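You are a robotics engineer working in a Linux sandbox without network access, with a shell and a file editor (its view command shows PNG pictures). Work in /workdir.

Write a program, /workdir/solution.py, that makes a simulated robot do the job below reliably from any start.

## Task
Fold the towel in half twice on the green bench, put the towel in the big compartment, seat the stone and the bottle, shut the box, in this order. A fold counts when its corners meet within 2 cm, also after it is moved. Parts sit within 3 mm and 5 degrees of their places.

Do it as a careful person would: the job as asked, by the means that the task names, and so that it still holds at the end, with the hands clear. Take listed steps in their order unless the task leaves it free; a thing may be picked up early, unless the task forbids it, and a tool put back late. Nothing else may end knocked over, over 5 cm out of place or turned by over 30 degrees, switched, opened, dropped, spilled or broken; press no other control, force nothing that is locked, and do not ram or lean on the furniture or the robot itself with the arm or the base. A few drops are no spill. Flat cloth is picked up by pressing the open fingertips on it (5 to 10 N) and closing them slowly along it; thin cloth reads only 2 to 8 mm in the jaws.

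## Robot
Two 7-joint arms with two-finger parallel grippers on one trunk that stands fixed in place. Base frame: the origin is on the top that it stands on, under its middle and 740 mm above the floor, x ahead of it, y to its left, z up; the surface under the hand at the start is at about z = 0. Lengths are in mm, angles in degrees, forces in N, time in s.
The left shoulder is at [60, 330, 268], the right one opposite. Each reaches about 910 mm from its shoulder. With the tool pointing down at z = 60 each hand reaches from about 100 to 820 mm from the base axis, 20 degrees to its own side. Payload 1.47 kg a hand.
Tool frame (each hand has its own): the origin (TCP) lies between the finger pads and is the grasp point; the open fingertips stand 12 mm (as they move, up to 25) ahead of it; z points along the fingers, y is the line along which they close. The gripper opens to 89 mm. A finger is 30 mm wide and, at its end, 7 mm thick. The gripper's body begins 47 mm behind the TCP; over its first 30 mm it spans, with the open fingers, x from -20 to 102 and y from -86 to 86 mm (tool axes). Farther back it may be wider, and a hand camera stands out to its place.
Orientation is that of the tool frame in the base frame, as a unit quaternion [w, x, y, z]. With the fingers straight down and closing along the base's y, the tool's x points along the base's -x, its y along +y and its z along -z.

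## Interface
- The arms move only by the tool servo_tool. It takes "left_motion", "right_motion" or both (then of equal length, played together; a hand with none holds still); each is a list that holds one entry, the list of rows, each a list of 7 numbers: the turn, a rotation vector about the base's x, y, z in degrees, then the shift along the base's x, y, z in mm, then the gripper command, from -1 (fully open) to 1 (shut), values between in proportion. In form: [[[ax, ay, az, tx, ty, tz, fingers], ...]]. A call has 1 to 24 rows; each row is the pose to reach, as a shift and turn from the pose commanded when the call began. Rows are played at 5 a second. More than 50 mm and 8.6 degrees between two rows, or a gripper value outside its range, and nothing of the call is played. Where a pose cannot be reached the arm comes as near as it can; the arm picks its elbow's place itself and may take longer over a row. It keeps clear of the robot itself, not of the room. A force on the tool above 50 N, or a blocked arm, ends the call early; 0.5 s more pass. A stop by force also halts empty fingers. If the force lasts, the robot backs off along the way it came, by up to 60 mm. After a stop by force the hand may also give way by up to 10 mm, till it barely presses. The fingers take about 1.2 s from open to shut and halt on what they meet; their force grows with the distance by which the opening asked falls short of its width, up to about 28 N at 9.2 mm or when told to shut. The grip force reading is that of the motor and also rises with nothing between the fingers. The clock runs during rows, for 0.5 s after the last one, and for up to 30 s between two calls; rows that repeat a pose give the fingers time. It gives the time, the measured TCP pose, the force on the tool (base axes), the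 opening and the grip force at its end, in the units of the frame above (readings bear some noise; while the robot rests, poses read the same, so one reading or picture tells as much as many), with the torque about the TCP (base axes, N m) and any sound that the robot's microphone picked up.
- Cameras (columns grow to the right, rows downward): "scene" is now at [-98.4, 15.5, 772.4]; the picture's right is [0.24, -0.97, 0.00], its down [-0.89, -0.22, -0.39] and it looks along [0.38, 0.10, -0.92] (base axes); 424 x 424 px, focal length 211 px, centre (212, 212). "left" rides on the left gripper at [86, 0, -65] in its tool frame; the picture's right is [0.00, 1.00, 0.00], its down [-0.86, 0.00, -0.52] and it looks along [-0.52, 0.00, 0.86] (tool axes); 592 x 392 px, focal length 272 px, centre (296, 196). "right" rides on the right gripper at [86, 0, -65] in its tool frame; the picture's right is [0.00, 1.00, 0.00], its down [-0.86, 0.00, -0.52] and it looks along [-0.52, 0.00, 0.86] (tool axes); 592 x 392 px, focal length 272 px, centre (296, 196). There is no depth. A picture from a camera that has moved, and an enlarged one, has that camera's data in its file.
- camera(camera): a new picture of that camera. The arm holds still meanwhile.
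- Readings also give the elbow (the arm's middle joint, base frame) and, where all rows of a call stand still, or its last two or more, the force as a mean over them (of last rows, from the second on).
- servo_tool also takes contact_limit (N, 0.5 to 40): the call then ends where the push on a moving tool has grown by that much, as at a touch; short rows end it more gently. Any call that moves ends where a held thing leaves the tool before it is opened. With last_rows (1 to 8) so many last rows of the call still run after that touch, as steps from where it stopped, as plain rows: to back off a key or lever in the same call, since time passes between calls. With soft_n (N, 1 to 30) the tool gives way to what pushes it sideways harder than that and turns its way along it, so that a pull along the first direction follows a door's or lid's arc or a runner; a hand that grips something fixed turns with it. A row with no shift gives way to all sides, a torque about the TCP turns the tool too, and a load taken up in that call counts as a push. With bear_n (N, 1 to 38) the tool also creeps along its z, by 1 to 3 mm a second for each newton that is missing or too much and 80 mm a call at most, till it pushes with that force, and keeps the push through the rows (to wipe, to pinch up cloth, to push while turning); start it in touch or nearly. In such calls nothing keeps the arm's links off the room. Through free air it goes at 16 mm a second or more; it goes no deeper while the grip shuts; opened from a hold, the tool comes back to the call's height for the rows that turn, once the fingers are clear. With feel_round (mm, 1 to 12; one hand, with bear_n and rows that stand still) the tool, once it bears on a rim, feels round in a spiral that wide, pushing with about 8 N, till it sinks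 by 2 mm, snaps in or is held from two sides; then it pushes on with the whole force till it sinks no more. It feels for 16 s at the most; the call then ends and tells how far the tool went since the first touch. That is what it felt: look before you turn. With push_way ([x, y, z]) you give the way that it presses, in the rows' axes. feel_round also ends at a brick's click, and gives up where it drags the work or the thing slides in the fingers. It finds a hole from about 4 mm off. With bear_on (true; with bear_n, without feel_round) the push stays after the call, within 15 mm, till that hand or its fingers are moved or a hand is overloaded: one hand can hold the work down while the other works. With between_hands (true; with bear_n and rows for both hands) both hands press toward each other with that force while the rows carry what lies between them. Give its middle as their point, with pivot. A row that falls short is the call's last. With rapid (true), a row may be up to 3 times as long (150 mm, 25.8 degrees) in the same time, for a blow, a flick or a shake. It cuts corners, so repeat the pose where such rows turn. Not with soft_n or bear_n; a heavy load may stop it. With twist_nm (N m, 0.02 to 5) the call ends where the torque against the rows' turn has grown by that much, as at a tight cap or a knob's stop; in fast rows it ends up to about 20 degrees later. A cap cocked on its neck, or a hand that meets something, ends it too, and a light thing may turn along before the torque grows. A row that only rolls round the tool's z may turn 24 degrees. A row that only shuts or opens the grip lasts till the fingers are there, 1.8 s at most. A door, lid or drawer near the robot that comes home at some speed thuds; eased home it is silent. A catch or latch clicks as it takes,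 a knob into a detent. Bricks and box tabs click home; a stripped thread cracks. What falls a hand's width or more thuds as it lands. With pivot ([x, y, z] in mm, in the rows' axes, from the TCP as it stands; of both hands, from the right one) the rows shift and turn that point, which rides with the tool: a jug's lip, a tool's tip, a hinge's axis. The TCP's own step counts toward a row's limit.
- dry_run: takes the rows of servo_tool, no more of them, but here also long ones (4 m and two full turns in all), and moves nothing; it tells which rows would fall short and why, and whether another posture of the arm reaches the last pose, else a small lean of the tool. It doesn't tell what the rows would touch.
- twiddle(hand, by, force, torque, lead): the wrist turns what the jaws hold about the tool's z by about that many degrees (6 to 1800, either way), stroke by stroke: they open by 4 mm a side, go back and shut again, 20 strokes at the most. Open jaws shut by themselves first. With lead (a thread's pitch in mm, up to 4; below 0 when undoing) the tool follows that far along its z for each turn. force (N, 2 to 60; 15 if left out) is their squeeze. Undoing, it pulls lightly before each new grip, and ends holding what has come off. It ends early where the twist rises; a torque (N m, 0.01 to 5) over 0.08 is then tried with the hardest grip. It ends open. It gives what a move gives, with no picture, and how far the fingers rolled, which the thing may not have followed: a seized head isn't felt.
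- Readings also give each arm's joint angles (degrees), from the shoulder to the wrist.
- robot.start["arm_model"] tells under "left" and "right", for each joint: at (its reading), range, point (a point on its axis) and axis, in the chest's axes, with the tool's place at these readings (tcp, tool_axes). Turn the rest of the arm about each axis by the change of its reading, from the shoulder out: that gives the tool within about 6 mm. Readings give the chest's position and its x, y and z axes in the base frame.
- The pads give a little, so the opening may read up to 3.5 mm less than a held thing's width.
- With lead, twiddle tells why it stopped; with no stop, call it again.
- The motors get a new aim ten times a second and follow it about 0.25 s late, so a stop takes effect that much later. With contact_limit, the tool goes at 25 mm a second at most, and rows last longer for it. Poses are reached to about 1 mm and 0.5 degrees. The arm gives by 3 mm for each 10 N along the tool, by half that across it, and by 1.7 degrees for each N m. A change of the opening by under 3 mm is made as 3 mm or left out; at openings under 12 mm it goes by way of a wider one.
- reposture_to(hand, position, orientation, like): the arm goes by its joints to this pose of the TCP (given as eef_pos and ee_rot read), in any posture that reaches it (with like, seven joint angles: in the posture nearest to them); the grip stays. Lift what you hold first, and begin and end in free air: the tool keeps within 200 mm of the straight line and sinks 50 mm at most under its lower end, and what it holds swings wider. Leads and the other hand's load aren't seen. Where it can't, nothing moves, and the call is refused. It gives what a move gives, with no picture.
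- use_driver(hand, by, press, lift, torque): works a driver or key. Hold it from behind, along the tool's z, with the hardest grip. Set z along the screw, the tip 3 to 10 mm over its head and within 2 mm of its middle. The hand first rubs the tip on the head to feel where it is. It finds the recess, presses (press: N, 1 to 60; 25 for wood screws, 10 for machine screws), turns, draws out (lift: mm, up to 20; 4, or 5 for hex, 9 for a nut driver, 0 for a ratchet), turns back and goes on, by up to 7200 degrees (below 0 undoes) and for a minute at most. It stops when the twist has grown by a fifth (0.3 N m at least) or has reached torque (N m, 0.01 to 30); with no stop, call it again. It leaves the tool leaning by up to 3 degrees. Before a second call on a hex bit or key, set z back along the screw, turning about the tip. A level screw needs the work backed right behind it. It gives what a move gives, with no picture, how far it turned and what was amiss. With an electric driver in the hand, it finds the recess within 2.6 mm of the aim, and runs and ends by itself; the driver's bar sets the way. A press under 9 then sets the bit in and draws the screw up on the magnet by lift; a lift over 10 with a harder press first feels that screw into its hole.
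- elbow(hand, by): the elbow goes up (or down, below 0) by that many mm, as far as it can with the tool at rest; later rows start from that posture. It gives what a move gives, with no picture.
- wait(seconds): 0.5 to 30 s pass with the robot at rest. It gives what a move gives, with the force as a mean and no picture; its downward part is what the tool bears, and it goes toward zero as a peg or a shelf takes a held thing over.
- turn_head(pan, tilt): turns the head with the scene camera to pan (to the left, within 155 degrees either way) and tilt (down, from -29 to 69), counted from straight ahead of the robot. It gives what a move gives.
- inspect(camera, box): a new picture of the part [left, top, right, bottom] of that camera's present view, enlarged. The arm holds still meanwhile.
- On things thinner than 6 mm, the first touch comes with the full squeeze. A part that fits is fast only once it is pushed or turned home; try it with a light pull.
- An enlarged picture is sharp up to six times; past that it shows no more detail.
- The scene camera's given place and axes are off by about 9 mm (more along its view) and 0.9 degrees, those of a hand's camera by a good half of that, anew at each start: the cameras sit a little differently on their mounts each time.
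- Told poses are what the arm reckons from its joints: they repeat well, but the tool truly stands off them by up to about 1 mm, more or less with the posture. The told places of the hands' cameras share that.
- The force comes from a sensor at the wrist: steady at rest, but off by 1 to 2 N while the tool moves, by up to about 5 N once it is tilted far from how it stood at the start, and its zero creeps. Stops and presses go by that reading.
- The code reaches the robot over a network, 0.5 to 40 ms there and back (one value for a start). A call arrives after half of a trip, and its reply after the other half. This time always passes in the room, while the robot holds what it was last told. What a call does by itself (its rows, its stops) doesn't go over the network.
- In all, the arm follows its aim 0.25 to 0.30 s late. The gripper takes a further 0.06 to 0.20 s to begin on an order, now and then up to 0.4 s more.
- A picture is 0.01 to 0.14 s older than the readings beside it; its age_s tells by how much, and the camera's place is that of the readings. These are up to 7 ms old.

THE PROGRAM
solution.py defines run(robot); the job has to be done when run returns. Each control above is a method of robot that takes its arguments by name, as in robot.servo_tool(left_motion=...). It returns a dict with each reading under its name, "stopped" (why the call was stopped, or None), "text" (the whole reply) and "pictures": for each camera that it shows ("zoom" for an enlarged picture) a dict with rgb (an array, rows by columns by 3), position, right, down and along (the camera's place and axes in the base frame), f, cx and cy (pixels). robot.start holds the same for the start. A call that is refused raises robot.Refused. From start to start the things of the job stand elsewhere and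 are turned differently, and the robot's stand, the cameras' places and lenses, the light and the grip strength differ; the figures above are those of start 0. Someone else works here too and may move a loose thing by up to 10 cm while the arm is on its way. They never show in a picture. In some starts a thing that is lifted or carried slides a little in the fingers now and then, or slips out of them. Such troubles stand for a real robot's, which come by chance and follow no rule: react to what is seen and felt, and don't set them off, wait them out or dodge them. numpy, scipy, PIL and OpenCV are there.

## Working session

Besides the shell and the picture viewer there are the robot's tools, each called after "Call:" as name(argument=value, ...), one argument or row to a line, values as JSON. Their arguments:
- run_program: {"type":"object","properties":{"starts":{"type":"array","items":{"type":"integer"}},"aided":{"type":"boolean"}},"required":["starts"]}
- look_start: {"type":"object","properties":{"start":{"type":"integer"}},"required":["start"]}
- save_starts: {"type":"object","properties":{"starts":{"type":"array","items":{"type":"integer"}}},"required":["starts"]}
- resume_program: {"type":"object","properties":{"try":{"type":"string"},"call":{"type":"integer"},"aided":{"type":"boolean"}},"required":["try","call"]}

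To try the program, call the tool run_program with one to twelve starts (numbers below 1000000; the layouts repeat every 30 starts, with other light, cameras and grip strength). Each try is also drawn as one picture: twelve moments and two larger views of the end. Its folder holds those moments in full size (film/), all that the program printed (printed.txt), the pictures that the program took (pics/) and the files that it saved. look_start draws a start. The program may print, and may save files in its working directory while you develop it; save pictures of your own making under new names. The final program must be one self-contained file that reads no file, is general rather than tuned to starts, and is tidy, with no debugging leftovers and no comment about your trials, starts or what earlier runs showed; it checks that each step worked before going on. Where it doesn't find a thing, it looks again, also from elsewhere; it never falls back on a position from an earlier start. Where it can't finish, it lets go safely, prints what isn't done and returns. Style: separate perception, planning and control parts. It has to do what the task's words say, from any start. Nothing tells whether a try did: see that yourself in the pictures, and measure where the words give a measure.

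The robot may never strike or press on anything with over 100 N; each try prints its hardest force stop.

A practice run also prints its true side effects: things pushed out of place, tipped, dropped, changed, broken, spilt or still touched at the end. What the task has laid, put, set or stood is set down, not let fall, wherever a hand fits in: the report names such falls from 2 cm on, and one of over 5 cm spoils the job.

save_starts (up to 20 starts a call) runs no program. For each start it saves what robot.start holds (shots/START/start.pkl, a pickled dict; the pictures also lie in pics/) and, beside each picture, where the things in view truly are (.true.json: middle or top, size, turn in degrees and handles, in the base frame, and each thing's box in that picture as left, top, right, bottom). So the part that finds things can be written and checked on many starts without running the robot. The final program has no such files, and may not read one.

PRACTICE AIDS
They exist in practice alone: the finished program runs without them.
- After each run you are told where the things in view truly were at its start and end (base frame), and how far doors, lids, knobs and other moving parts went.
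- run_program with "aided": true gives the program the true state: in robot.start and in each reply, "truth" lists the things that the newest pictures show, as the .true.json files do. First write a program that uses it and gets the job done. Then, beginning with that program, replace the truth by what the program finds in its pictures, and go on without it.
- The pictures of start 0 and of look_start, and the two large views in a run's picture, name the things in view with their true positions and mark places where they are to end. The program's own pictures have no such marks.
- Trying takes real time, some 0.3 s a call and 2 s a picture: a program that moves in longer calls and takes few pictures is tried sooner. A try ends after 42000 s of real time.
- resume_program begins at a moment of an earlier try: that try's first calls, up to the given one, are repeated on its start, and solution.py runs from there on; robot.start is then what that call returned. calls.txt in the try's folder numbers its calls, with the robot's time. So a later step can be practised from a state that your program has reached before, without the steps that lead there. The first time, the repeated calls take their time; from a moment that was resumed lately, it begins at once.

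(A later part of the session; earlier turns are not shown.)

```bash
cd /workdir/dev && sed -i 's/turned,-lean)/turned,lean)/; s/for my in (0,50,100)/for my in (0,60,120)/' hk.py && python3 hk.py
```

```text
[[-0.  1. -0.]
 [ 0.  0.  1.]
 [ 1.  0. -0.]]
280 0 70 [ 46. -16.   0.  78.   0. 117. -44.] [  82.  -55.  -43.  168.   67.   16. -112.] [ 45. -67. -39. 170.  40.  49. -94.] [  30.  -38.    0.  165.   91.   55. -122.] slack 10.0 room -9.0 arms 113.0
280 60 70 [ 37. -23.   0.  84.   0. 119. -53.] [  77.  -32.  -29.  157.   99.   29. -131.] [  55.  -57.  -29.  168.   60.   38. -102.] [  43.  -28.    0.  158.  103.   44. -127.] slack 13.0 room 11.0 arms 113.0
280 120 70 [ 26. -28.   0.  87.   0. 120. -64.] [  55.  -18.   -3.  149.  112.   37. -133.] [  49.  -41.  -11.  162.   86.   42. -115.] [  52.  -18.    0.  149.  112.   38. -132.] slack 19.0 room -3.0 arms 113.0
330 0 70 [ 40.  -9.   0.  72.   0. 117. -50.] [  66.  -34.  -37.  158.   79.   39. -124.] [  46.  -49.  -40.  160.   51.   53. -107.] [  23.  -26.    0.  157.   89.   60. -126.] slack 20.0 room 35.0 arms 113.0
330 60 70 [ 31. -16.   0.  78.   0. 117. -59.] [  59.  -21.  -21.  151.   96.   43. -129.] [  47.  -39.  -27.  158.   69.   50. -114.] [  36.  -19.    0.  151.   98.   50. -128.] slack 23.0 room 39.0 arms 113.0
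330 120 70 [ 21. -20.   0.  82.   0. 118. -69.] [  48.  -11.   -3.  143.  106.   43. -131.] [  41.  -29.  -11.  154.   86.   50. -119.] [  45.  -11.    0.  143.  106.   44. -131.] slack 27.0 room 32.0 arms 113.0
380 0 70 [ 35.  -1.   0.  63.   0. 118. -55.] [  50.  -18.  -28.  148.   83.   54. -127.] [  39.  -30.  -35.  150.   62.   64. -118.] [  19.  -16.    0.  148.   87.   63. -128.] slack 31.0 room 72.0 arms 113.0
380 60 70 [ 27.  -7.   0.  70.   0. 117. -63.] [  46.  -11.  -15.  143.   93.   52. -129.] [  37.  -25.  -23.  149.   74.   60. -120.] [  30.  -11.    0.  143.   95.   55. -128.] slack 32.0 room 71.0 arms 113.0
380 120 70 [ 18. -12.   0.  75.   0. 117. -72.] [  40.   -4.   -1.  136.  101.   48. -129.] [  33.  -19.   -8.  145.   85.   57. -121.] [  39.   -4.    0.  136.  101.   48. -129.] slack 36.0 room 67.0 arms 113.0
430 0 70 [ 31.  10.   0.  48.   0. 121. -59.] [  35.   -7.  -18.  139.   84.   63. -128.] [  27.  -14.  -26.  140.   69.   74. -123.] [  16.   -7.    0.  139.   85.   65. -128.] slack 41.0 room 102.0 arms 113.0
430 60 70 [ 24.   3.   0.  59.   0. 119. -66.] [  34.   -3.   -8.  135.   91.   57. -128.] [  27.  -13.  -16.  139.   77.   68. -123.] [  26.   -3.    0.  135.   91.   58. -128.] slack 42.0 room 103.0 arms 113.0
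430 120 70 [ 16.  -2.   0.  64.   0. 118. -74.] [  32.    3.    3.  129.   97.   51. -127.] [  25.   -9.   -5.  136.   84.   62. -122.] [  34.    3.    0.  129.   97.   51. -127.] slack 45.0 room 101.0 arms 113.0
```

```bash
cd /workdir && cat > dev/e41.py <<'E'
MEET = np.array([400., 0., 255.])
def SG(hand): return 1 if hand == 'left' else -1
def hand_pose(hand, tip, lean=0., turned=0.):
    a = tool_axes(90 * SG(hand) + turned, lean); return Pose(np.array(tip, float) - 24 * a[:, 2], a)
def ease(place, goals, n=16):
    arms = place.arms; t = np.linspace(0, 1, n + 1)[1:]; t = t - np.sin(2 * np.pi * t) / (2 * np.pi); paths = {}
    for h, g in goals.items():
        a = arms.aim[h]; tv = turn_vector(g.axes @ a.axes.T); paths[h] = [Pose(a.point + p * (g.point - a.point), turn_matrix(p * tv) @ a.axes) for p in t]
    q = {h: follow(h, arms.joints(h), p) for h, p in paths.items()}
    m = min(min(room_gap(h, q[h], place.room.walls).min(), 3 * joint_slack(q[h]).min()) for h in q)
    if m < 8: raise Trouble(f'unsafe {m:.0f}')
    arms.play(paths, lenient=True)
def shots(place, holder, tag):
    e = place.eyes; e.look(holder); e.enlarge('scene', MEET + [0, 60 * SG(holder), 20] + drum(190, -130, 130)); e.look(other(holder))
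    note('SHOT', tag, holder, _S['calls'], ((KK() - place.arms.pose(holder).outward([0, 0, 24])) * [1, -SG(holder), -1]).round().astype(int).tolist())
def first_bite(place, f):
    T = place.find_towel(); room = 70; best = []
    bite = lambda i: placed(np.r_[T.at(i), T.inward(i)], BITE_DEPTH)
    hem = lambda i: T.thinness(bite(i)) * (0.3 + 0.7 * T.free.take(i, mode='wrap'))
    tip = lambda c: np.sqrt(c.merit) * (0.15 + 0.85 * max(T.thinness(placed(np.r_[c.point, c.inward], d)) for d in (26., 45.)))
    holds = []
    for c, way in itertools.product(T.corners, (1, -1)):
        i = c.index + way * room; holds.append(Hold(Stroke('spread', (0.,), 150. + way, 325.), [bite(i)], 150 - 60 * tip(c) - 30 * hem(i) - 0.5 * min(T.smooth_run(c.index, way), 110)))
    Stroke.stances = property(lambda s: [(Jaw(h, -1 if s.width > 150 else 1),) for h in HANDS] if s.width in (149, 151) else STANCES(s))
    course, approach = f._choose(holds); note('BITE', course.stroke, course.stance, course.cost); tw('bite', course.carry[0][0, :3], note)
    return course, approach
STANCES = Stroke.stances.fget
def run(robot):
    place = _S['place'] = Workplace(Spy(robot)); arms = place.arms
    try:
        place.survey(); f = Folder(place, Packer(place))
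        for k in range(4):
            try:
                course, approach = first_bite(place, f); f._take_hold(course, approach)
                if course.stroke is SHIFT: f._slide(course); f.let_go(); continue
                f._glide(course.carry[1:3], 32.); f._check_grip(); break
            except Trouble: f.let_go()
        holder = f.hands[0]; taker = other(holder); place.towel = None; s = SG(holder)
        arms.reposture(holder, upright_posture(holder, hand_pose(holder, MEET + [0, 80 * s, 200]))); arms.grip({taker: 40.})
        place.go(taker, upright_posture(taker, hand_pose(taker, MEET + [0, -120 * s, 44], 70.)))
        arms.reply = arms.robot.turn_head(pan=0., tilt=46.); place.eyes.look('scene'); arms.wait(5.); keep(place); print(holder, _S['calls'], arms.width(holder))
        for lean in (0, 15, 30, 45, 0, -20, 0):
            ease(place, {holder: hand_pose(holder, MEET + [0, 80 * s, 200], lean)}); shots(place, holder, lean)
    except Exception: print(traceback.format_exc()[-300:])
E
python3 dev/build.py dev/tail.py dev/res.py dev/e41.py && python3 dev/chk.py
```

```text
(no output)
```

Call:
run_program(
  starts=[0,1,2,3,4,5,6,7,8,9,10,11],
  aided=true,
)

```text
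start 0: the program ran to its end; ended at 249 s after 148 calls; force stops 0; side effects: shop towel is still touched; picture: runs/132_start0/film.png
truly, at the start (base frame, mm): towel middle [200.0, 112.0, 16.0], its own corners [[180.0, 106.0, 1.0], [164.0, 37.0, 12.0], [151.0, 84.0, 24.0], [236.0, 231.0, 1.0]], 26% lying open; green bench top [274.0, 112.0, 0.0], turned -90.0 degrees; big compartment top [255.0, -162.0, 6.0], turned -37.0 degrees; cleaning kit box middle [273.0, -138.0, 31.0], turned -37.0 degrees; oilstone middle [38.0, 120.0, 13.0], turned 157.0 degrees; dropper bottle middle [71.0, 542.0, 23.0], turned 163.0 degrees; kit box lid middle [284.0, 424.0, 20.0], turned -29.0 degrees
truly, at the end (base frame, mm): towel middle [402.0, 77.0, 290.0], its own corners [[418.0, 103.0, 182.0], [414.0, 60.0, 97.0], [354.0, 39.0, 278.0], [442.0, 91.0, 465.0]], 14% lying open; green bench top [274.0, 112.0, 0.0], turned -90.0 degrees; big compartment top [255.0, -162.0, 6.0], turned -37.0 degrees; cleaning kit box middle [273.0, -138.0, 31.0], turned -37.0 degrees; oilstone middle [501.0, 574.0, 13.0], turned -24.0 degrees; dropper bottle middle [71.0, 542.0, 23.0], turned 163.0 degrees; kit box lid middle [301.0, 573.0, 20.0], turned 78.0 degrees
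left 120 2.4

start 1: the program ran to its end; ended at 188 s after 108 calls; force stops 0; side effects: shop towel is still touched; picture: runs/132_start1/film.png
truly, at the start (base frame, mm): towel middle [238.0, -217.0, 16.0], its own corners [[220.0, -220.0, 1.0], [170.0, -253.0, 15.0], [188.0, -258.0, 22.0], [314.0, -128.0, 1.0]], 28% lying open; green bench top [283.0, -219.0, 0.0], turned -91.0 degrees; cleaning kit box middle [173.0, -586.0, 31.0], turned -38.0 degrees; oilstone middle [55.0, -127.0, 13.0], turned 38.0 degrees; kit box lid middle [391.0, 21.0, 20.0], turned 170.0 degrees
truly, at the end (base frame, mm): towel middle [398.0, 69.0, 295.0], its own corners [[398.0, 132.0, 175.0], [353.0, 72.0, 109.0], [424.0, 58.0, 263.0], [433.0, 128.0, 449.0]], 15% lying open; green bench top [283.0, -219.0, 0.0], turned -91.0 degrees; cleaning kit box middle [173.0, -586.0, 31.0], turned -38.0 degrees; oilstone middle [55.0, -127.0, 13.0], turned 38.0 degrees; dropper bottle middle [93.0, -24.0, 23.0], turned -137.0 degrees; kit box lid middle [391.0, 23.0, 20.0], turned 170.0 degrees
left 80 2.9

start 2: the program ran to its end; ended at 216 s after 131 calls; force stops 0; side effects: shop towel is still touched; picture: runs/132_start2/film.png
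truly, at the start (base frame, mm): towel middle [263.0, -210.0, 16.0], its own corners [[285.0, -199.0, 1.0], [306.0, -176.0, 23.0], [284.0, -136.0, 14.0], [218.0, -295.0, 1.0]], 28% lying open; green bench top [126.0, -187.0, 0.0], turned 89.0 degrees; big compartment top [328.0, 191.0, 6.0], turned 164.0 degrees; cleaning kit box middle [320.0, 162.0, 31.0], turned 164.0 degrees; oilstone middle [425.0, -170.0, 13.0], turned -143.0 degrees; dropper bottle middle [346.0, -352.0, 23.0], turned -98.0 degrees; kit box lid middle [41.0, -532.0, 20.0], turned 89.0 degrees
truly, at the end (base frame, mm): towel middle [402.0, -91.0, 307.0], its own corners [[388.0, -122.0, 374.0], [422.0, -107.0, 191.0], [454.0, -68.0, 127.0], [406.0, -82.0, 260.0]], 14% lying open; green bench top [126.0, -187.0, 0.0], turned 89.0 degrees; big compartment top [328.0, 191.0, 6.0], turned 164.0 degrees; cleaning kit box middle [320.0, 162.0, 31.0], turned 164.0 degrees; oilstone middle [328.0, -653.0, 13.0], turned -143.0 degrees; dropper bottle middle [296.0, -516.0, 23.0], turned -9.0 degrees; kit box lid middle [41.0, -532.0, 20.0], turned 89.0 degrees
right 103 2.0

start 3: the program ran to its end; ended at 226 s after 140 calls; force stops 0; side effects: shop towel is still touched; picture: runs/132_start3/film.png
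truly, at the start (base frame, mm): towel middle [317.0, -187.0, 16.0], its own corners [[339.0, -185.0, 1.0], [356.0, -121.0, 7.0], [337.0, -122.0, 7.0], [261.0, -284.0, 1.0]], 29% lying open; green bench top [196.0, -212.0, 0.0], turned 95.0 degrees; big compartment top [252.0, 51.0, 6.0], turned -15.0 degrees; cleaning kit box middle [260.0, 81.0, 31.0], turned -15.0 degrees; oilstone middle [355.0, -324.0, 13.0], turned -89.0 degrees; dropper bottle middle [453.0, -502.0, 23.0], turned -139.0 degrees; kit box lid middle [170.0, -620.0, 20.0], turned -135.0 degrees
truly, at the end (base frame, mm): towel middle [399.0, 70.0, 295.0], its own corners [[406.0, 153.0, 182.0], [344.0, 53.0, 110.0], [476.0, 58.0, 274.0], [441.0, 96.0, 457.0]], 15% lying open; green bench top [196.0, -212.0, 0.0], turned 95.0 degrees; big compartment top [252.0, 51.0, 6.0], turned -15.0 degrees; cleaning kit box middle [260.0, 81.0, 31.0], turned -15.0 degrees; oilstone middle [460.0, -701.0, 13.0], turned 1.0 degrees; dropper bottle middle [453.0, -502.0, 23.0], turned -139.0 degrees; kit box lid middle [170.0, -620.0, 20.0], turned -135.0 degrees
left 112 2.4

start 4: the program ran to its end; ended at 205 s after 122 calls; force stops 0; side effects: shop towel is still touched; picture: runs/132_start4/film.png
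truly, at the start (base frame, mm): towel middle [258.0, -100.0, 17.0], its own corners [[274.0, -101.0, 1.0], [311.0, -44.0, 6.0], [302.0, -35.0, 6.0], [199.0, -192.0, 1.0]], 26% lying open; green bench top [172.0, -148.0, 0.0], turned 93.0 degrees; big compartment top [274.0, 177.0, 6.0], turned -132.0 degrees; cleaning kit box middle [297.0, 156.0, 31.0], turned -132.0 degrees; oilstone middle [435.0, -209.0, 13.0], turned 27.0 degrees; dropper bottle middle [230.0, -328.0, 23.0], turned -27.0 degrees; kit box lid middle [255.0, -597.0, 20.0], turned 80.0 degrees
truly, at the end (base frame, mm): towel middle [399.0, 55.0, 308.0], its own corners [[399.0, 82.0, 148.0], [429.0, 9.0, 147.0], [386.0, 107.0, 354.0], [402.0, 19.0, 376.0]], 12% lying open; green bench top [172.0, -148.0, 0.0], turned 93.0 degrees; big compartment top [274.0, 177.0, 6.0], turned -132.0 degrees; cleaning kit box middle [297.0, 156.0, 31.0], turned -132.0 degrees; oilstone middle [-18.0, -621.0, 13.0], turned 27.0 degrees; dropper bottle middle [230.0, -328.0, 23.0], turned -27.0 degrees; kit box lid middle [255.0, -597.0, 20.0], turned 80.0 degrees
left 94 2.3

start 5: the program ran to its end; ended at 203 s after 116 calls; force stops 0; side effects: shop towel is still touched; picture: runs/132_start5/film.png
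truly, at the start (base frame, mm): towel middle [252.0, 42.0, 18.0], its own corners [[270.0, 50.0, 1.0], [282.0, 113.0, 26.0], [289.0, 98.0, 42.0], [212.0, -70.0, 1.0]], 26% lying open; green bench top [150.0, 38.0, 0.0], turned 96.0 degrees; big compartment top [295.0, 355.0, 6.0], turned -2.0 degrees; cleaning kit box middle [296.0, 386.0, 31.0], turned -2.0 degrees; oilstone middle [411.0, -6.0, 13.0], turned 30.0 degrees; dropper bottle middle [412.0, -352.0, 23.0], turned 126.0 degrees; kit box lid middle [335.0, -181.0, 20.0], turned 96.0 degrees
truly, at the end (base frame, mm): towel middle [402.0, -70.0, 295.0], its own corners [[408.0, -140.0, 176.0], [458.0, -61.0, 113.0], [376.0, 23.0, 278.0], [366.0, -127.0, 449.0]], 14% lying open; green bench top [150.0, 38.0, 0.0], turned 96.0 degrees; big compartment top [295.0, 355.0, 6.0], turned -2.0 degrees; cleaning kit box middle [296.0, 386.0, 31.0], turned -2.0 degrees; oilstone middle [-112.0, 500.0, 13.0], turned -150.0 degrees; dropper bottle middle [412.0, -352.0, 23.0], turned 126.0 degrees; kit box lid middle [335.0, -181.0, 20.0], turned 96.0 degrees
right 88 2.9

start 6: the program ran to its end; ended at 209 s after 128 calls; force stops 0; side effects: shop towel is still touched; picture: runs/132_start6/film.png
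truly, at the start (base frame, mm): towel middle [362.0, -228.0, 15.0], its own corners [[379.0, -208.0, 1.0], [401.0, -161.0, 12.0], [402.0, -211.0, 26.0], [313.0, -344.0, 1.0]], 28% lying open; green bench top [199.0, -209.0, 0.0], turned 96.0 degrees; big compartment top [193.0, 124.0, 6.0], turned -162.0 degrees; cleaning kit box middle [203.0, 95.0, 31.0], turned -162.0 degrees; oilstone middle [477.0, -340.0, 13.0], turned -31.0 degrees; dropper bottle middle [473.0, -469.0, 23.0], turned -20.0 degrees; kit box lid middle [307.0, -517.0, 20.0], turned 172.0 degrees
truly, at the end (base frame, mm): towel middle [393.0, 70.0, 298.0], its own corners [[398.0, 145.0, 179.0], [345.0, 73.0, 113.0], [446.0, 65.0, 295.0], [429.0, 122.0, 465.0]], 13% lying open; green bench top [199.0, -209.0, 0.0], turned 96.0 degrees; big compartment top [193.0, 124.0, 6.0], turned -162.0 degrees; cleaning kit box middle [203.0, 95.0, 31.0], turned -162.0 degrees; oilstone middle [477.0, -340.0, 13.0], turned -31.0 degrees; dropper bottle middle [473.0, -469.0, 23.0], turned -20.0 degrees; kit box lid middle [307.0, -517.0, 20.0], turned 172.0 degrees
left 100 2.3

start 7: the program ran to its end; ended at 219 s after 122 calls; force stops 0; side effects: shop towel is still touched; picture: runs/132_start7/film.png
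truly, at the start (base frame, mm): towel middle [245.0, 151.0, 14.0], its own corners [[224.0, 144.0, 1.0], [199.0, 108.0, 24.0], [198.0, 90.0, 19.0], [312.0, 257.0, 1.0]], 29% lying open; green bench top [304.0, 104.0, 0.0], turned -94.0 degrees; big compartment top [284.0, -271.0, 6.0], turned -39.0 degrees; cleaning kit box middle [303.0, -247.0, 31.0], turned -39.0 degrees; oilstone middle [70.0, 151.0, 13.0], turned 37.0 degrees; kit box lid middle [407.0, 464.0, 20.0], turned -141.0 degrees
truly, at the end (base frame, mm): towel middle [403.0, -66.0, 295.0], its own corners [[410.0, -128.0, 177.0], [452.0, -62.0, 111.0], [340.0, -70.0, 270.0], [412.0, -144.0, 460.0]], 13% lying open; green bench top [304.0, 104.0, 0.0], turned -94.0 degrees; big compartment top [284.0, -271.0, 6.0], turned -39.0 degrees; cleaning kit box middle [303.0, -247.0, 31.0], turned -39.0 degrees; oilstone middle [191.0, 608.0, 13.0], turned 172.0 degrees; kit box lid middle [407.0, 464.0, 20.0], turned -141.0 degrees
right 94 2.9

start 8: the program ran to its end; ended at 196 s after 119 calls; force stops 0; side effects: shop towel is still touched; picture: runs/132_start8/film.png
truly, at the start (base frame, mm): towel middle [220.0, -145.0, 15.0], its own corners [[241.0, -145.0, 1.0], [281.0, -96.0, 4.0], [270.0, -136.0, 23.0], [138.0, -231.0, 1.0]], 28% lying open; green bench top [175.0, -183.0, 0.0], turned 95.0 degrees; big compartment top [188.0, 89.0, 6.0], turned 7.0 degrees; cleaning kit box middle [184.0, 120.0, 31.0], turned 7.0 degrees; oilstone middle [387.0, -29.0, 13.0], turned -171.0 degrees; dropper bottle middle [503.0, -595.0, 23.0], turned -45.0 degrees; kit box lid middle [301.0, -436.0, 20.0], turned 86.0 degrees
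truly, at the end (base frame, mm): towel middle [399.0, 69.0, 295.0], its own corners [[404.0, 144.0, 178.0], [343.0, 56.0, 112.0], [405.0, -11.0, 272.0], [442.0, 105.0, 455.0]], 13% lying open; green bench top [175.0, -183.0, 0.0], turned 95.0 degrees; big compartment top [188.0, 89.0, 6.0], turned 7.0 degrees; cleaning kit box middle [184.0, 120.0, 31.0], turned 7.0 degrees; oilstone middle [387.0, -29.0, 13.0], turned -171.0 degrees; dropper bottle middle [503.0, -595.0, 23.0], turned -45.0 degrees; kit box lid middle [301.0, -436.0, 20.0], turned 86.0 degrees
left 91 2.7

start 9: the program ran to its end; ended at 188 s after 112 calls; force stops 0; side effects: shop towel is still touched; picture: runs/132_start9/film.png
truly, at the start (base frame, mm): towel middle [295.0, -204.0, 19.0], its own corners [[319.0, -198.0, 1.0], [331.0, -134.0, 28.0], [317.0, -149.0, 35.0], [276.0, -322.0, 1.0]], 28% lying open; green bench top [158.0, -168.0, 0.0], turned 96.0 degrees; big compartment top [235.0, 107.0, 6.0], turned -118.0 degrees; cleaning kit box middle [263.0, 93.0, 31.0], turned -118.0 degrees; oilstone middle [426.0, -408.0, 13.0], turned 169.0 degrees; dropper bottle middle [289.0, -273.0, 23.0], turned 132.0 degrees; kit box lid middle [243.0, -575.0, 20.0], turned 97.0 degrees
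truly, at the end (base frame, mm): towel middle [402.0, 85.0, 305.0], its own corners [[352.0, 105.0, 118.0], [421.0, 52.0, 205.0], [355.0, 65.0, 438.0], [436.0, 146.0, 259.0]], 13% lying open; green bench top [158.0, -168.0, 0.0], turned 96.0 degrees; big compartment top [235.0, 107.0, 6.0], turned -118.0 degrees; cleaning kit box middle [263.0, 93.0, 31.0], turned -118.0 degrees; oilstone middle [426.0, -408.0, 13.0], turned 169.0 degrees; dropper bottle middle [289.0, -273.0, 23.0], turned 132.0 degrees; kit box lid middle [243.0, -575.0, 20.0], turned 97.0 degrees
left 84 2.9

start 10: the program ran to its end; ended at 188 s after 114 calls; force stops 0; side effects: shop towel is still touched; picture: runs/132_start10/film.png
truly, at the start (base frame, mm): towel middle [313.0, -142.0, 18.0], its own corners [[331.0, -134.0, 1.0], [345.0, -89.0, 25.0], [344.0, -82.0, 29.0], [264.0, -241.0, 1.0]], 26% lying open; green bench top [162.0, -165.0, 0.0], turned 87.0 degrees; big compartment top [221.0, 153.0, 6.0], turned -110.0 degrees; cleaning kit box middle [250.0, 142.0, 31.0], turned -110.0 degrees; oilstone middle [295.0, -299.0, 13.0], turned -113.0 degrees; dropper bottle middle [298.0, -406.0, 23.0], turned -178.0 degrees; kit box lid middle [95.0, -567.0, 20.0], turned -38.0 degrees
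truly, at the end (base frame, mm): towel middle [394.0, 61.0, 309.0], its own corners [[409.0, 19.0, 154.0], [385.0, 21.0, 145.0], [383.0, 103.0, 350.0], [440.0, 58.0, 370.0]], 13% lying open; green bench top [162.0, -165.0, 0.0], turned 87.0 degrees; big compartment top [221.0, 153.0, 6.0], turned -110.0 degrees; cleaning kit box middle [250.0, 142.0, 31.0], turned -110.0 degrees; oilstone middle [322.0, -663.0, 13.0], turned -22.0 degrees; dropper bottle middle [298.0, -406.0, 23.0], turned -178.0 degrees; kit box lid middle [95.0, -567.0, 20.0], turned -38.0 degrees
left 86 3.2

start 11: the program ran to its end; ended at 196 s after 115 calls; force stops 0; side effects: shop towel is still touched; picture: runs/132_start11/film.png
truly, at the start (base frame, mm): towel middle [198.0, -188.0, 17.0], its own corners [[172.0, -194.0, 1.0], [156.0, -264.0, 21.0], [151.0, -234.0, 22.0], [273.0, -93.0, 1.0]], 25% lying open; green bench top [269.0, -220.0, 0.0], turned -92.0 degrees; cleaning kit box middle [259.0, -557.0, 31.0], turned 26.0 degrees; oilstone middle [17.0, -143.0, 13.0], turned -98.0 degrees; dropper bottle middle [27.0, 167.0, 23.0], turned 43.0 degrees; kit box lid middle [225.0, 62.0, 20.0], turned 89.0 degrees
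truly, at the end (base frame, mm): towel middle [394.0, -65.0, 319.0], its own corners [[426.0, -54.0, 309.0], [339.0, -37.0, 150.0], [378.0, -111.0, 174.0], [438.0, -130.0, 448.0]], 14% lying open; green bench top [269.0, -220.0, 0.0], turned -92.0 degrees; big compartment top [273.0, -584.0, 6.0], turned 26.0 degrees; cleaning kit box middle [259.0, -557.0, 31.0], turned 26.0 degrees; oilstone middle [17.0, -143.0, 13.0], turned -98.0 degrees; dropper bottle middle [27.0, 167.0, 23.0], turned 43.0 degrees; kit box lid middle [502.0, -440.0, 20.0], turned -1.0 degrees
right 87 2.4
```

```bash
cd /workdir && for s in 0 1 2 3 4 5 6 7 8 9 10 11; do echo == $s; grep -E " bite top" runs/132_start$s/log.txt | tail -1| cut -d']' -f2-; grep -E "SHOT" runs/132_start$s/log.txt | sed -n '1p;3p;4p;5p' | sed 's/, /,/g' | cut -d' ' -f4,6- | tr '\n' ' '; echo; done; cat > dev/sh.py <<'E'
from views import *
r=sys.argv[1]; starts=sys.argv[2].split(','); ks=[int(k) for k in sys.argv[3].split(',')]; off=int(sys.argv[4]); ims=[]
for s in starts:
    L=[l.split() for l in open(f'/workdir/runs/{r}_start{s}/log.txt') if 'SHOT' in l]
    for k in ks:
        v=load(f'/workdir/runs/{r}_start{s}/v{int(L[k][5])-off:03d}.pkl'); im=np.ascontiguousarray(v.rgb.astype(np.uint8))
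        if 'towel' in v.truth:
            for i,p in enumerate(v.project(np.array(v.truth['towel']['own_corners'],float)).clip(-999,9999)): cv2.circle(im,tuple(p.astype(int)),6,(255,255,0),1); cv2.putText(im,str(i),tuple(p.astype(int)+8),0,0.4,(255,255,0))
        if off==1: im=cv2.resize(im,(330,330),interpolation=cv2.INTER_AREA)
        else: im=im[:300,146:446]
        cv2.putText(im,f'{s}:{L[k][3]}',(3,14),0,0.5,(255,255,0)); ims.append(im)
save(ims,int(sys.argv[5]) if len(sys.argv)>5 else 6)
E
cd dev; python3 sh.py 132 0,1,3,5,6,7,8,9 0,2,3 2
```

```text
== 0
 bite top 56 [[118,-14,1],[176,27,12],[154,-17,24],[-7,-70,1]] 50 207
0 124 [[13,-27,273],[10,22,358],[-45,43,177],[41,-13,-12]] 30 132 [[2,-26,290],[23,1,342],[-16,67,157],[43,-17,16]] 45 136 [[-20,2,294],[0,-12,337],[21,61,153],[38,-19,33]] 0 140 [[17,-26,272],[11,20,357],[-47,40,177],[42,-11,-10]] 
== 1
 bite top 58 [[107,-10,1],[164,6,15],[149,17,22],[-11,-69,1]] 54 191
0 84 [[-1,-58,280],[-51,13,346],[57,2,182],[37,-43,4]] 30 92 [[36,8,282],[-25,-28,337],[39,59,171],[28,-44,34]] 45 96 [[41,14,279],[-24,-27,334],[42,47,166],[23,-37,47]] 0 100 [[6,-62,279],[-54,3,345],[50,6,187],[36,-44,4]] 
== 2
 bite top 54 [[47,-26,1],[24,-47,23],[43,-89,14],[121,65,1]] 47 173
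0 107 [[-4,-42,81],[26,-7,262],[36,5,331],[-15,-8,196]] 30 115 [[7,-19,96],[32,-6,272],[41,49,330],[2,12,195]] 45 119 [[7,-14,99],[15,-22,275],[62,13,328],[9,11,192]] 0 123 [[-7,-43,80],[17,-32,264],[53,2,329],[5,-5,196]] 
== 3
 bite top 51 [[105,-31,1],[156,11,6],[142,28,7],[-15,-72,1]] 66 190
0 116 [[27,-65,271],[-53,38,344],[83,35,179],[41,-20,-3]] 30 124 [[32,-3,282],[-27,-36,334],[-3,100,166],[31,-44,26]] 45 128 [[36,5,279],[-20,-31,332],[4,100,159],[28,-37,39]] 0 132 [[8,-90,270],[-56,14,345],[67,64,182],[41,-27,-1]] 
== 4
 bite top 61 [[94,-26,1],[153,6,6],[150,18,6],[-16,-71,1]] 68 188
0 98 [[7,-1,307],[41,60,308],[-32,-13,102],[10,61,79]] 30 106 [[4,9,297],[33,58,293],[1,-29,92],[-4,56,64]] 45 110 [[6,13,291],[35,54,286],[-3,-25,92],[-2,53,56]] 0 114 [[-6,-8,306],[20,70,308],[3,-33,100],[1,58,81]] 
== 5
 bite top 59 [[107,-11,1],[155,31,26],[151,15,42],[-13,-70,1]] 66 198
0 92 [[5,-64,278],[58,25,342],[-34,97,178],[-39,-40,2]] 30 100 [[-37,9,282],[29,-31,334],[68,78,164],[-29,-45,33]] 45 104 [[-39,16,279],[22,-34,332],[76,73,158],[-22,-38,48]] 0 108 [[4,-65,279],[63,17,342],[-30,103,177],[-39,-42,3]] 
== 6
 bite top 53 [[111,-21,1],[163,-4,4],[122,-33,23],[-13,-72,1]] 54 189
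0 104 [[12,-71,275],[-53,-10,339],[44,23,163],[28,-45,-10]] 30 112 [[23,-15,278],[-43,-7,331],[50,38,145],[25,-48,16]] 45 116 [[33,10,274],[-26,-19,328],[39,48,142],[24,-44,28]] 0 120 [[7,-68,275],[-46,-24,338],[37,33,168],[28,-44,-11]] 
== 7
 bite top 51 [[118,-4,1],[156,18,24],[165,34,19],[-9,-69,1]] 49 203
0 98 [[6,-58,277],[57,26,342],[-83,62,177],[-9,-65,-3]] 30 106 [[-43,28,279],[3,-32,333],[-25,90,169],[-17,-57,30]] 45 110 [[-41,32,275],[0,-30,330],[-28,83,166],[-17,-46,45]] 0 114 [[7,-58,278],[58,24,342],[-63,4,184],[-11,-65,-3]] 
== 8
 bite top 50 [[110,-7,1],[155,38,4],[130,-12,28],[-10,-69,1]] 61 197
0 95 [[12,-71,276],[-49,44,343],[-1,77,184],[43,-24,1]] 30 103 [[41,17,281],[-10,-38,334],[-82,27,168],[30,-40,30]] 45 107 [[37,34,276],[9,-35,331],[-92,9,162],[24,-34,42]] 0 111 [[3,-74,276],[-62,36,342],[18,99,180],[42,-28,2]] 
== 9
 bite top 67 [[81,34,1],[36,81,28],[40,61,35],[157,-73,1]] 60 198
0 88 [[-48,-21,338],[12,27,252],[-46,14,17],[36,-69,196]] 30 96 [[-48,22,341],[0,21,245],[-39,4,16],[0,-67,212]] 45 100 [[-54,35,338],[-5,33,239],[-37,4,16],[25,-51,219]] 0 104 [[-46,-26,338],[12,26,252],[-45,10,18],[31,-75,196]] 
== 10
 bite top 59 [[105,-24,1],[143,5,25],[146,11,29],[-12,-71,1]] 53 180
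0 90 [[10,56,302],[-11,56,311],[-11,-25,107],[39,21,86]] 30 98 [[-11,59,293],[-29,55,300],[11,-16,106],[34,51,70]] 45 102 [[-11,57,288],[-27,55,295],[3,-14,108],[32,60,61]] 0 106 [[4,51,302],[-18,57,310],[2,-28,105],[41,21,84]] 
== 11
 bite top 59 [[39,-62,1],[97,-105,21],[68,-97,22],[-13,71,1]] 50 208
0 91 [[27,27,146],[-59,44,305],[-15,-31,278],[33,-53,13]] 30 99 [[30,24,127],[-47,56,293],[11,9,280],[25,-51,38]] 45 103 [[34,18,118],[-37,57,288],[18,21,277],[21,-42,51]] 0 107 [[24,28,147],[-62,30,305],[-12,-40,281],[37,-52,9]] 
```

View /workdir/dev/m.png

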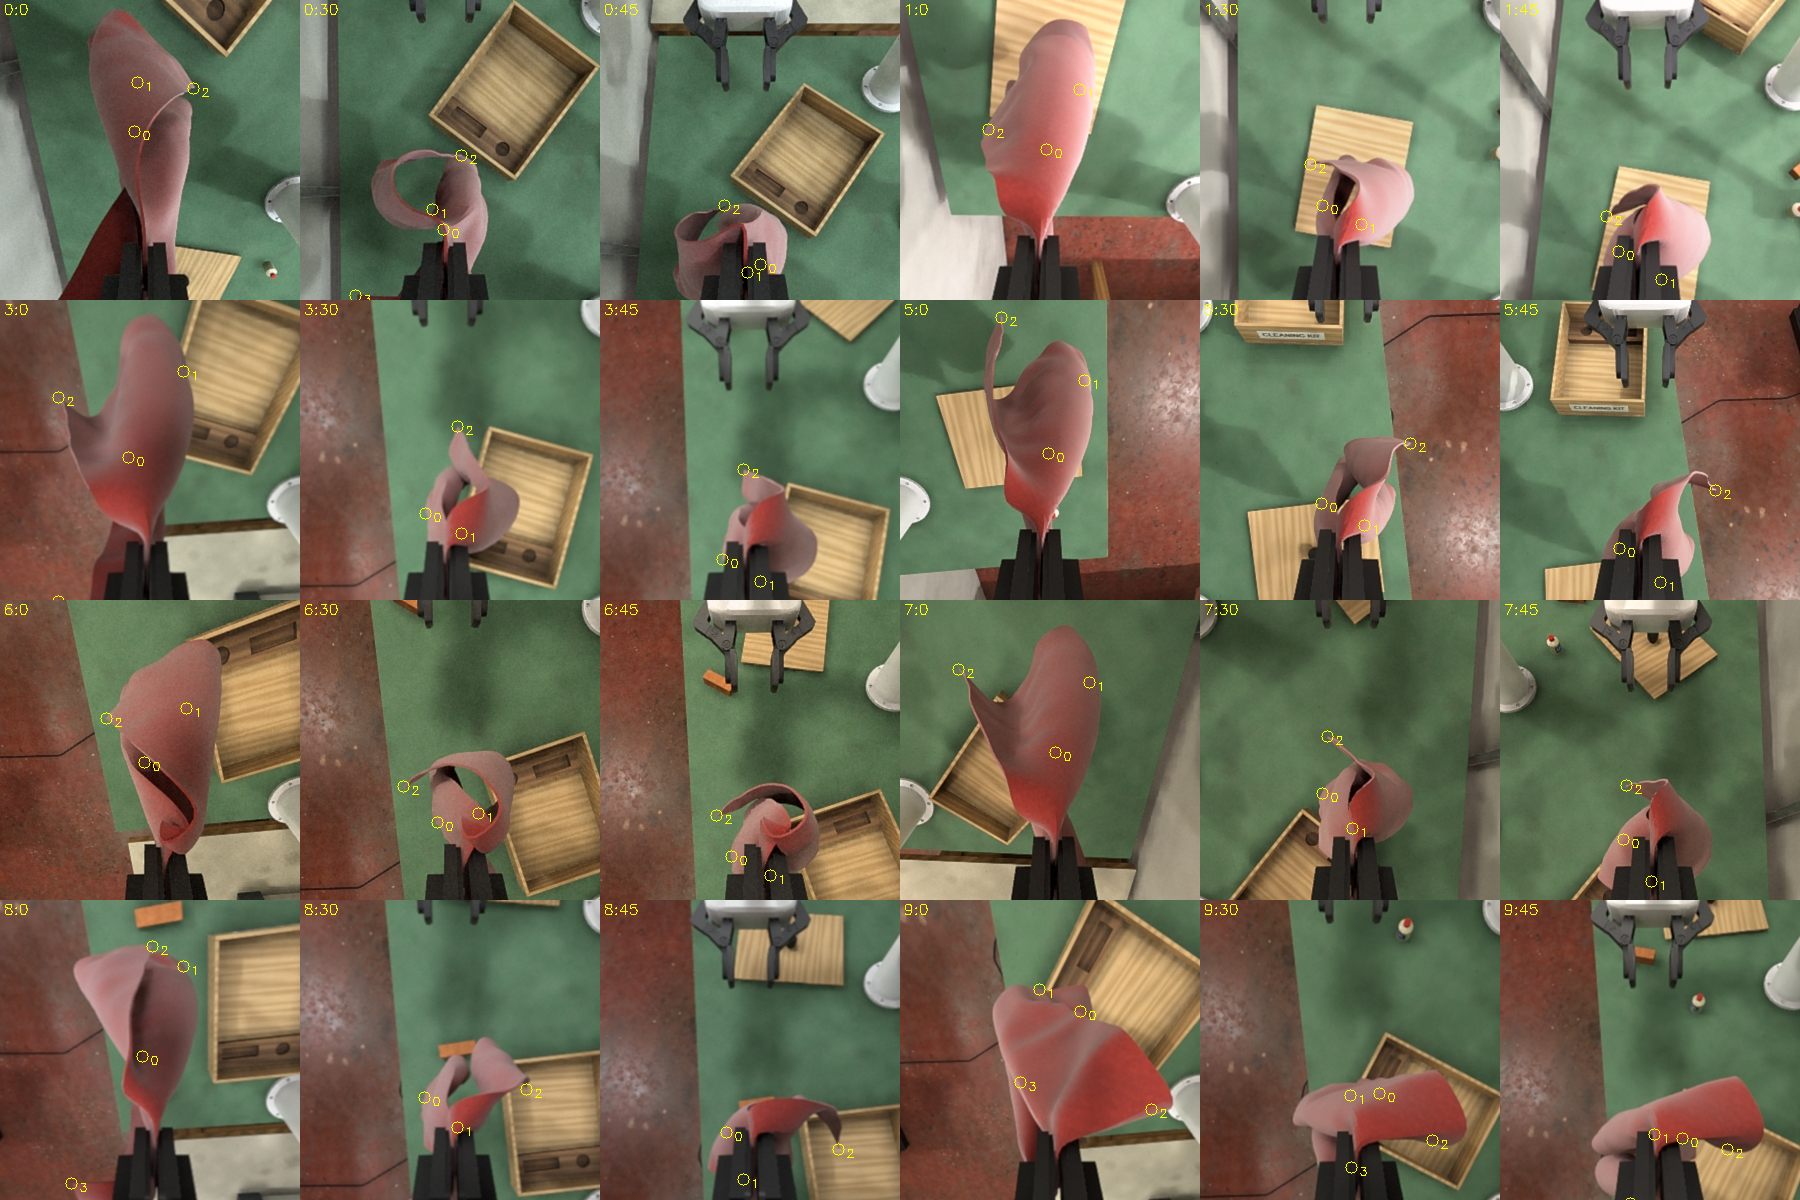

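```bash
cd /workdir/dev; python3 sh.py 132 0,1,3,4,5,6,7,8,9,10,11,2 0,3 1
```

```text
(no output)
```

View /workdir/dev/m.png

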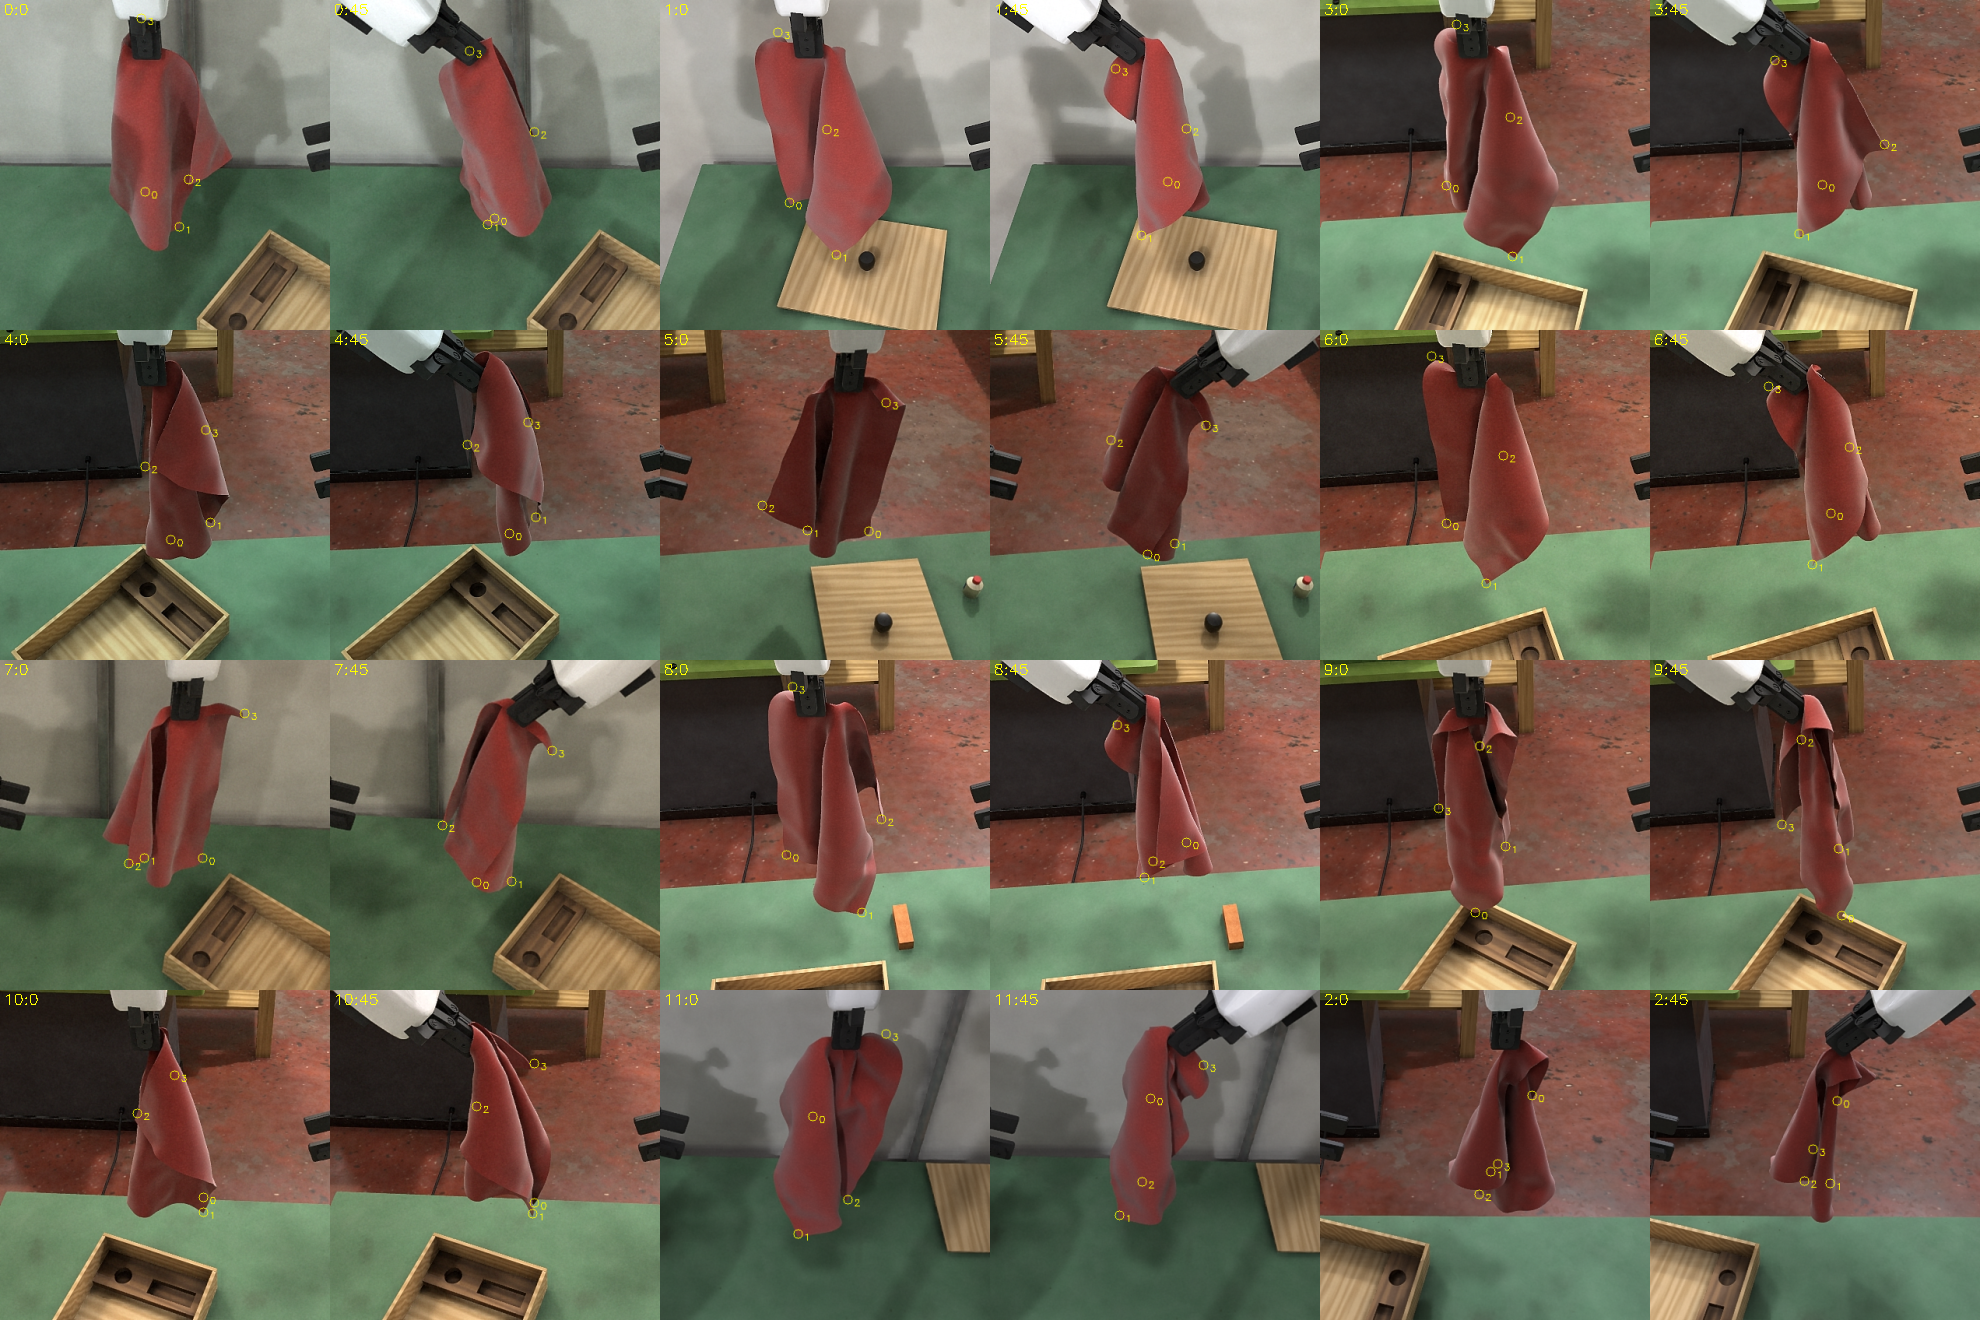

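```bash
cd /workdir/dev; grep -il -E "scoop|ridge" *.py; wc -c e*.py | tr '\n' ' '; for f in e23 e24 e30; do echo "## $f"; cut -c1-260 $f.py | head -24; done
```

```text
e10.py
e5.py
 2645 e1.py  4383 e10.py  1370 e11.py  1212 e12.py  2193 e2.py  1479 e20.py  4272 e21.py  2126 e22.py   711 e23.py  1225 e24.py  3448 e3.py  2724 e30.py  3954 e31.py  1013 e32.py  2316 e33.py  2667 e34.py  1775 e35.py  1412 e36.py  1467 e37.py  1387 e38.py   829 e39.py  3940 e4.py  1324 e40.py  3238 e41.py  3352 e5.py  2563 e6.py  3191 e7.py  3864 e8.py  2601 e9.py   478 ed.py  1266 edge1.py 70425 total ## e23

def run(robot):
  try:
    V = pop_variant()
    place, s = restore(robot, V['state']); arms = place.arms; f = Folder(place, Packer(place))
    def _halve(course):
        st = course.station
        f._glide([widened(state, f.span) for state in course.lay[:-1]], 24.0, settle=1); snap(place, f.hands[0]); snap(place, f.hands[1]); tw('aim', st)
        keep(place, HALVE, st); pickle.dump(([vars(j) for j in f.stance], f.state), open('held.pkl', 'wb')); print('calls', _S['calls']); f.stance = None
        return HALVE, st
    f._halve = _halve
    for k in range(3):
        f.make(f.find_holds()); print(f.stroke)
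        if f.stroke is HALVE: break
  except Exception: print(traceback.format_exc()[-400:])
## e24
def run(robot):
  try:
    V = pop_variant()
    place, (_, st) = restore(robot, '110_start19/s064.pkl'); arms = place.arms; jaws, state = pickle.load(open('/workdir/runs/110_start19/held.pkl', 'rb'))
    f = mk(place, tuple(Jaw(**j) for j in jaws)); f.state = state; span = f.span - V.get('slack', 0.)
    for h in HANDS: arms.opening[h] = 0.
    def S(a, z, t=0.): s = widened(HALVE.state(st, a, z), span); s[:, 4] = t; return s
    left, right = (f._see(hand).corner_near(tips[:2], tips[2], 95.0) for hand, tips in zip(f.hands, HALVE.tips(st)))
    st = np.r_[(left.point + right.point) / 2, st[2] + wrap(heading(left_of(right.point - left.point)) - st[2])]
    a, z, t = V['hl']
    f._glide([S(a + V.get('pre', 15), z + 28, t), S(a, z, t)], 14., settle=1)
    f._release(V.get('hrel', 60.), V.get('hrd', -0.5)); f._glide([S(30., 90., 0.)], 30.); snap(place, 'left', None, 'halve'); tw('halve', st)
    if V.get('flip', 1):
        f.let_go(); T = place.towel = Towel([place.look_at(at_height(HALVE.middle(st), 0.), 450.)], place.bench)
        hold = [h for h in folded_holds(T, HALVE, st) if h.stroke.side == V.get('end', 1)][0]
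        flip2(place, f, hold, V)
  except Exception: print(traceback.format_exc()[-300:])
## e30
def land_halve(robot):
    place, (_, st) = restore(robot, '110_start19/s064.pkl'); arms = place.arms; jaws, state = pickle.load(open('/workdir/runs/110_start19/held.pkl', 'rb'))
    f = mk(place, tuple(Jaw(**j) for j in jaws)); f.state = state; span = f.span
    for h in HANDS: arms.opening[h] = 0.
    def S(a, z, t=0.): s = widened(HALVE.state(st, a, z), span); s[:, 4] = t; return s
    left, right = (f._see(hand).corner_near(tips[:2], tips[2], 95.0) for hand, tips in zip(f.hands, HALVE.tips(st)))
    st = np.r_[(left.point + right.point) / 2, st[2] + wrap(heading(left_of(right.point - left.point)) - st[2])]
    f._glide([S(46, 35), S(31, 7)], 14., settle=1); f._release(HALVE); f._glide([S(30., 90., 0.)], 30.); f.let_go()
    place.towel = Towel([place.look_at(at_height(HALVE.middle(st), 0.), 450.)], place.bench); tw('halve', st)
    return place, f, st
def run(robot):
  try:
    V = pop_variant(); place, f, st = land_halve(robot); arms = place.arms
    hold = [h for h in folded_holds(place.towel, HALVE, st) if h.stroke.side == V.get('end', 1)][0]; side = hold.stroke.side
    edge = placed(hold.bites[0], -BITE_DEPTH, side * (V.get('off', 25.) - 75.)); W = V.get('W', 70.); tilt = V.get('tilt', 3.)
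    def S(a, z, t=tilt, w=W): return np.r_[placed(edge, a + w / 2), z, t][None]
    out = []
    for jaw in [Jaw(h, -side) for h in HANDS] + [Jaw(h, side) for h in HANDS]:
        q = upright_posture(jaw.hand, jaw.pose(S(0, 0)[0]))
        if not np.isnan(q).any() and way_margin((jaw,), {jaw.hand: q}, [S(0, 0), S(30, 60)], place.room.without('towel')) > 0: break
    f.stance = (jaw,); hand = jaw.hand; print(jaw, side); over(place, f, S(-10, 0)[:, :3], W)
    keep(place, HALVE, st); pickle.dump((vars(jaw), f.state, edge), open('at.pkl', 'wb')); print('calls', _S['calls'])
    for path in V['paths']:
        f._glide([S(-10, 30)], 20., settle=3); f._glide([S(-10, -2)], 4., contact_limit=3.)
```

```bash
cd /workdir/dev; grep -i -E -A14 "def scoop|def ridge" e5.py e10.py | cut -c1-250 | head -50; tail -8 e30.py | cut -c1-250
```

```text
e10.py:def ridge(place, ref, V, tag=''):
e10.py-    arms = place.arms; rub = Rub(V.get('W', 60.), 0., V.get('drift', 0.), V.get('h', 0.), V.get('F', 8.))
e10.py-    S = lambda a, z, t=0.: np.r_[placed(ref, a), z, t][None]
e10.py-    way = [S(*k) for k in V['way']]; m, jaw = best_jaw(place, [S(0, 0), *way]); hand = jaw.hand; f = mk(place, (jaw,)); print(jaw, round(m))
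e10.py-    over(place, f, ref[None], rub.first); cam = other(hand); target = at_height(placed(ref, 40.)[:2], 70.)
e10.py-    c = V.get('side', 1) and side_cam(place, cam, target, ref[2] + 90 * V.get('az', 1), arms.joints(hand), 380.)
e10.py-    if c is None or not V.get('side', 1): cam = 'scene'; place.eyes.look(cam)
e10.py-    pinch(place, f, ref, rub, V)
e10.py-    for part in V['parts']:
e10.py-        if len(part) > 2: f._play(way[part[0]:part[1]] + way[part[1] - 1:part[1]], rapid=True)
e10.py-        else: f._glide(way[part[0]:part[1]], V.get('step', 16.), settle=1)
e10.py-        zoom(place, cam, target, 150., str(part)); tw(str(part), ref)
e10.py-    ws = np.linspace(0, V.get('rel', 50.), 6)[1:]; s = f.state; f._play([np.c_[placed(s, w / 2), s[:, 3:]] for w in ws], ws); f._glide([f._at_height(70.)], 15.); snap(place, hand, None, 'rel'); tw('rel', ref); f.let_go()
e10.py-def run(robot):
e10.py-  try:
        z0 = 2. + (arms.pose(hand).point - jaw.pose(f.state[0], W).point)[2]; f._play([S(-10, z0 - 0.5)] * 2)
        d = f._see(hand).edge_ahead(edge, 14.); edge = placed(edge, d); print('z0', round(z0, 1), 'edge', round(d, 1), 'F', arms.force(hand))
        for part in path:
            f._play([S(a, z0 + z, *r) for a, z, *r in part]); place.eyes.last[hand] = place.eyes.look(hand)
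            p = arms.pose(hand).outward([0, -jaw.side * 0 , tip_length(W)]); L = Rect(edge[:2], edge[2], (0, 0)).inward(p)
            zoom(place, hand, at_height(placed(edge, part[-1][0] + 15)[:2], 8.), 45., f'{part[-1]} {L[0] - W / 2:.1f} {p[2] - z0:.1f}'); tw(str(part[-1]), edge)
        f._glide([S(-10, 30)], 20.)
  except Exception: print(traceback.format_exc()[-300:])
```

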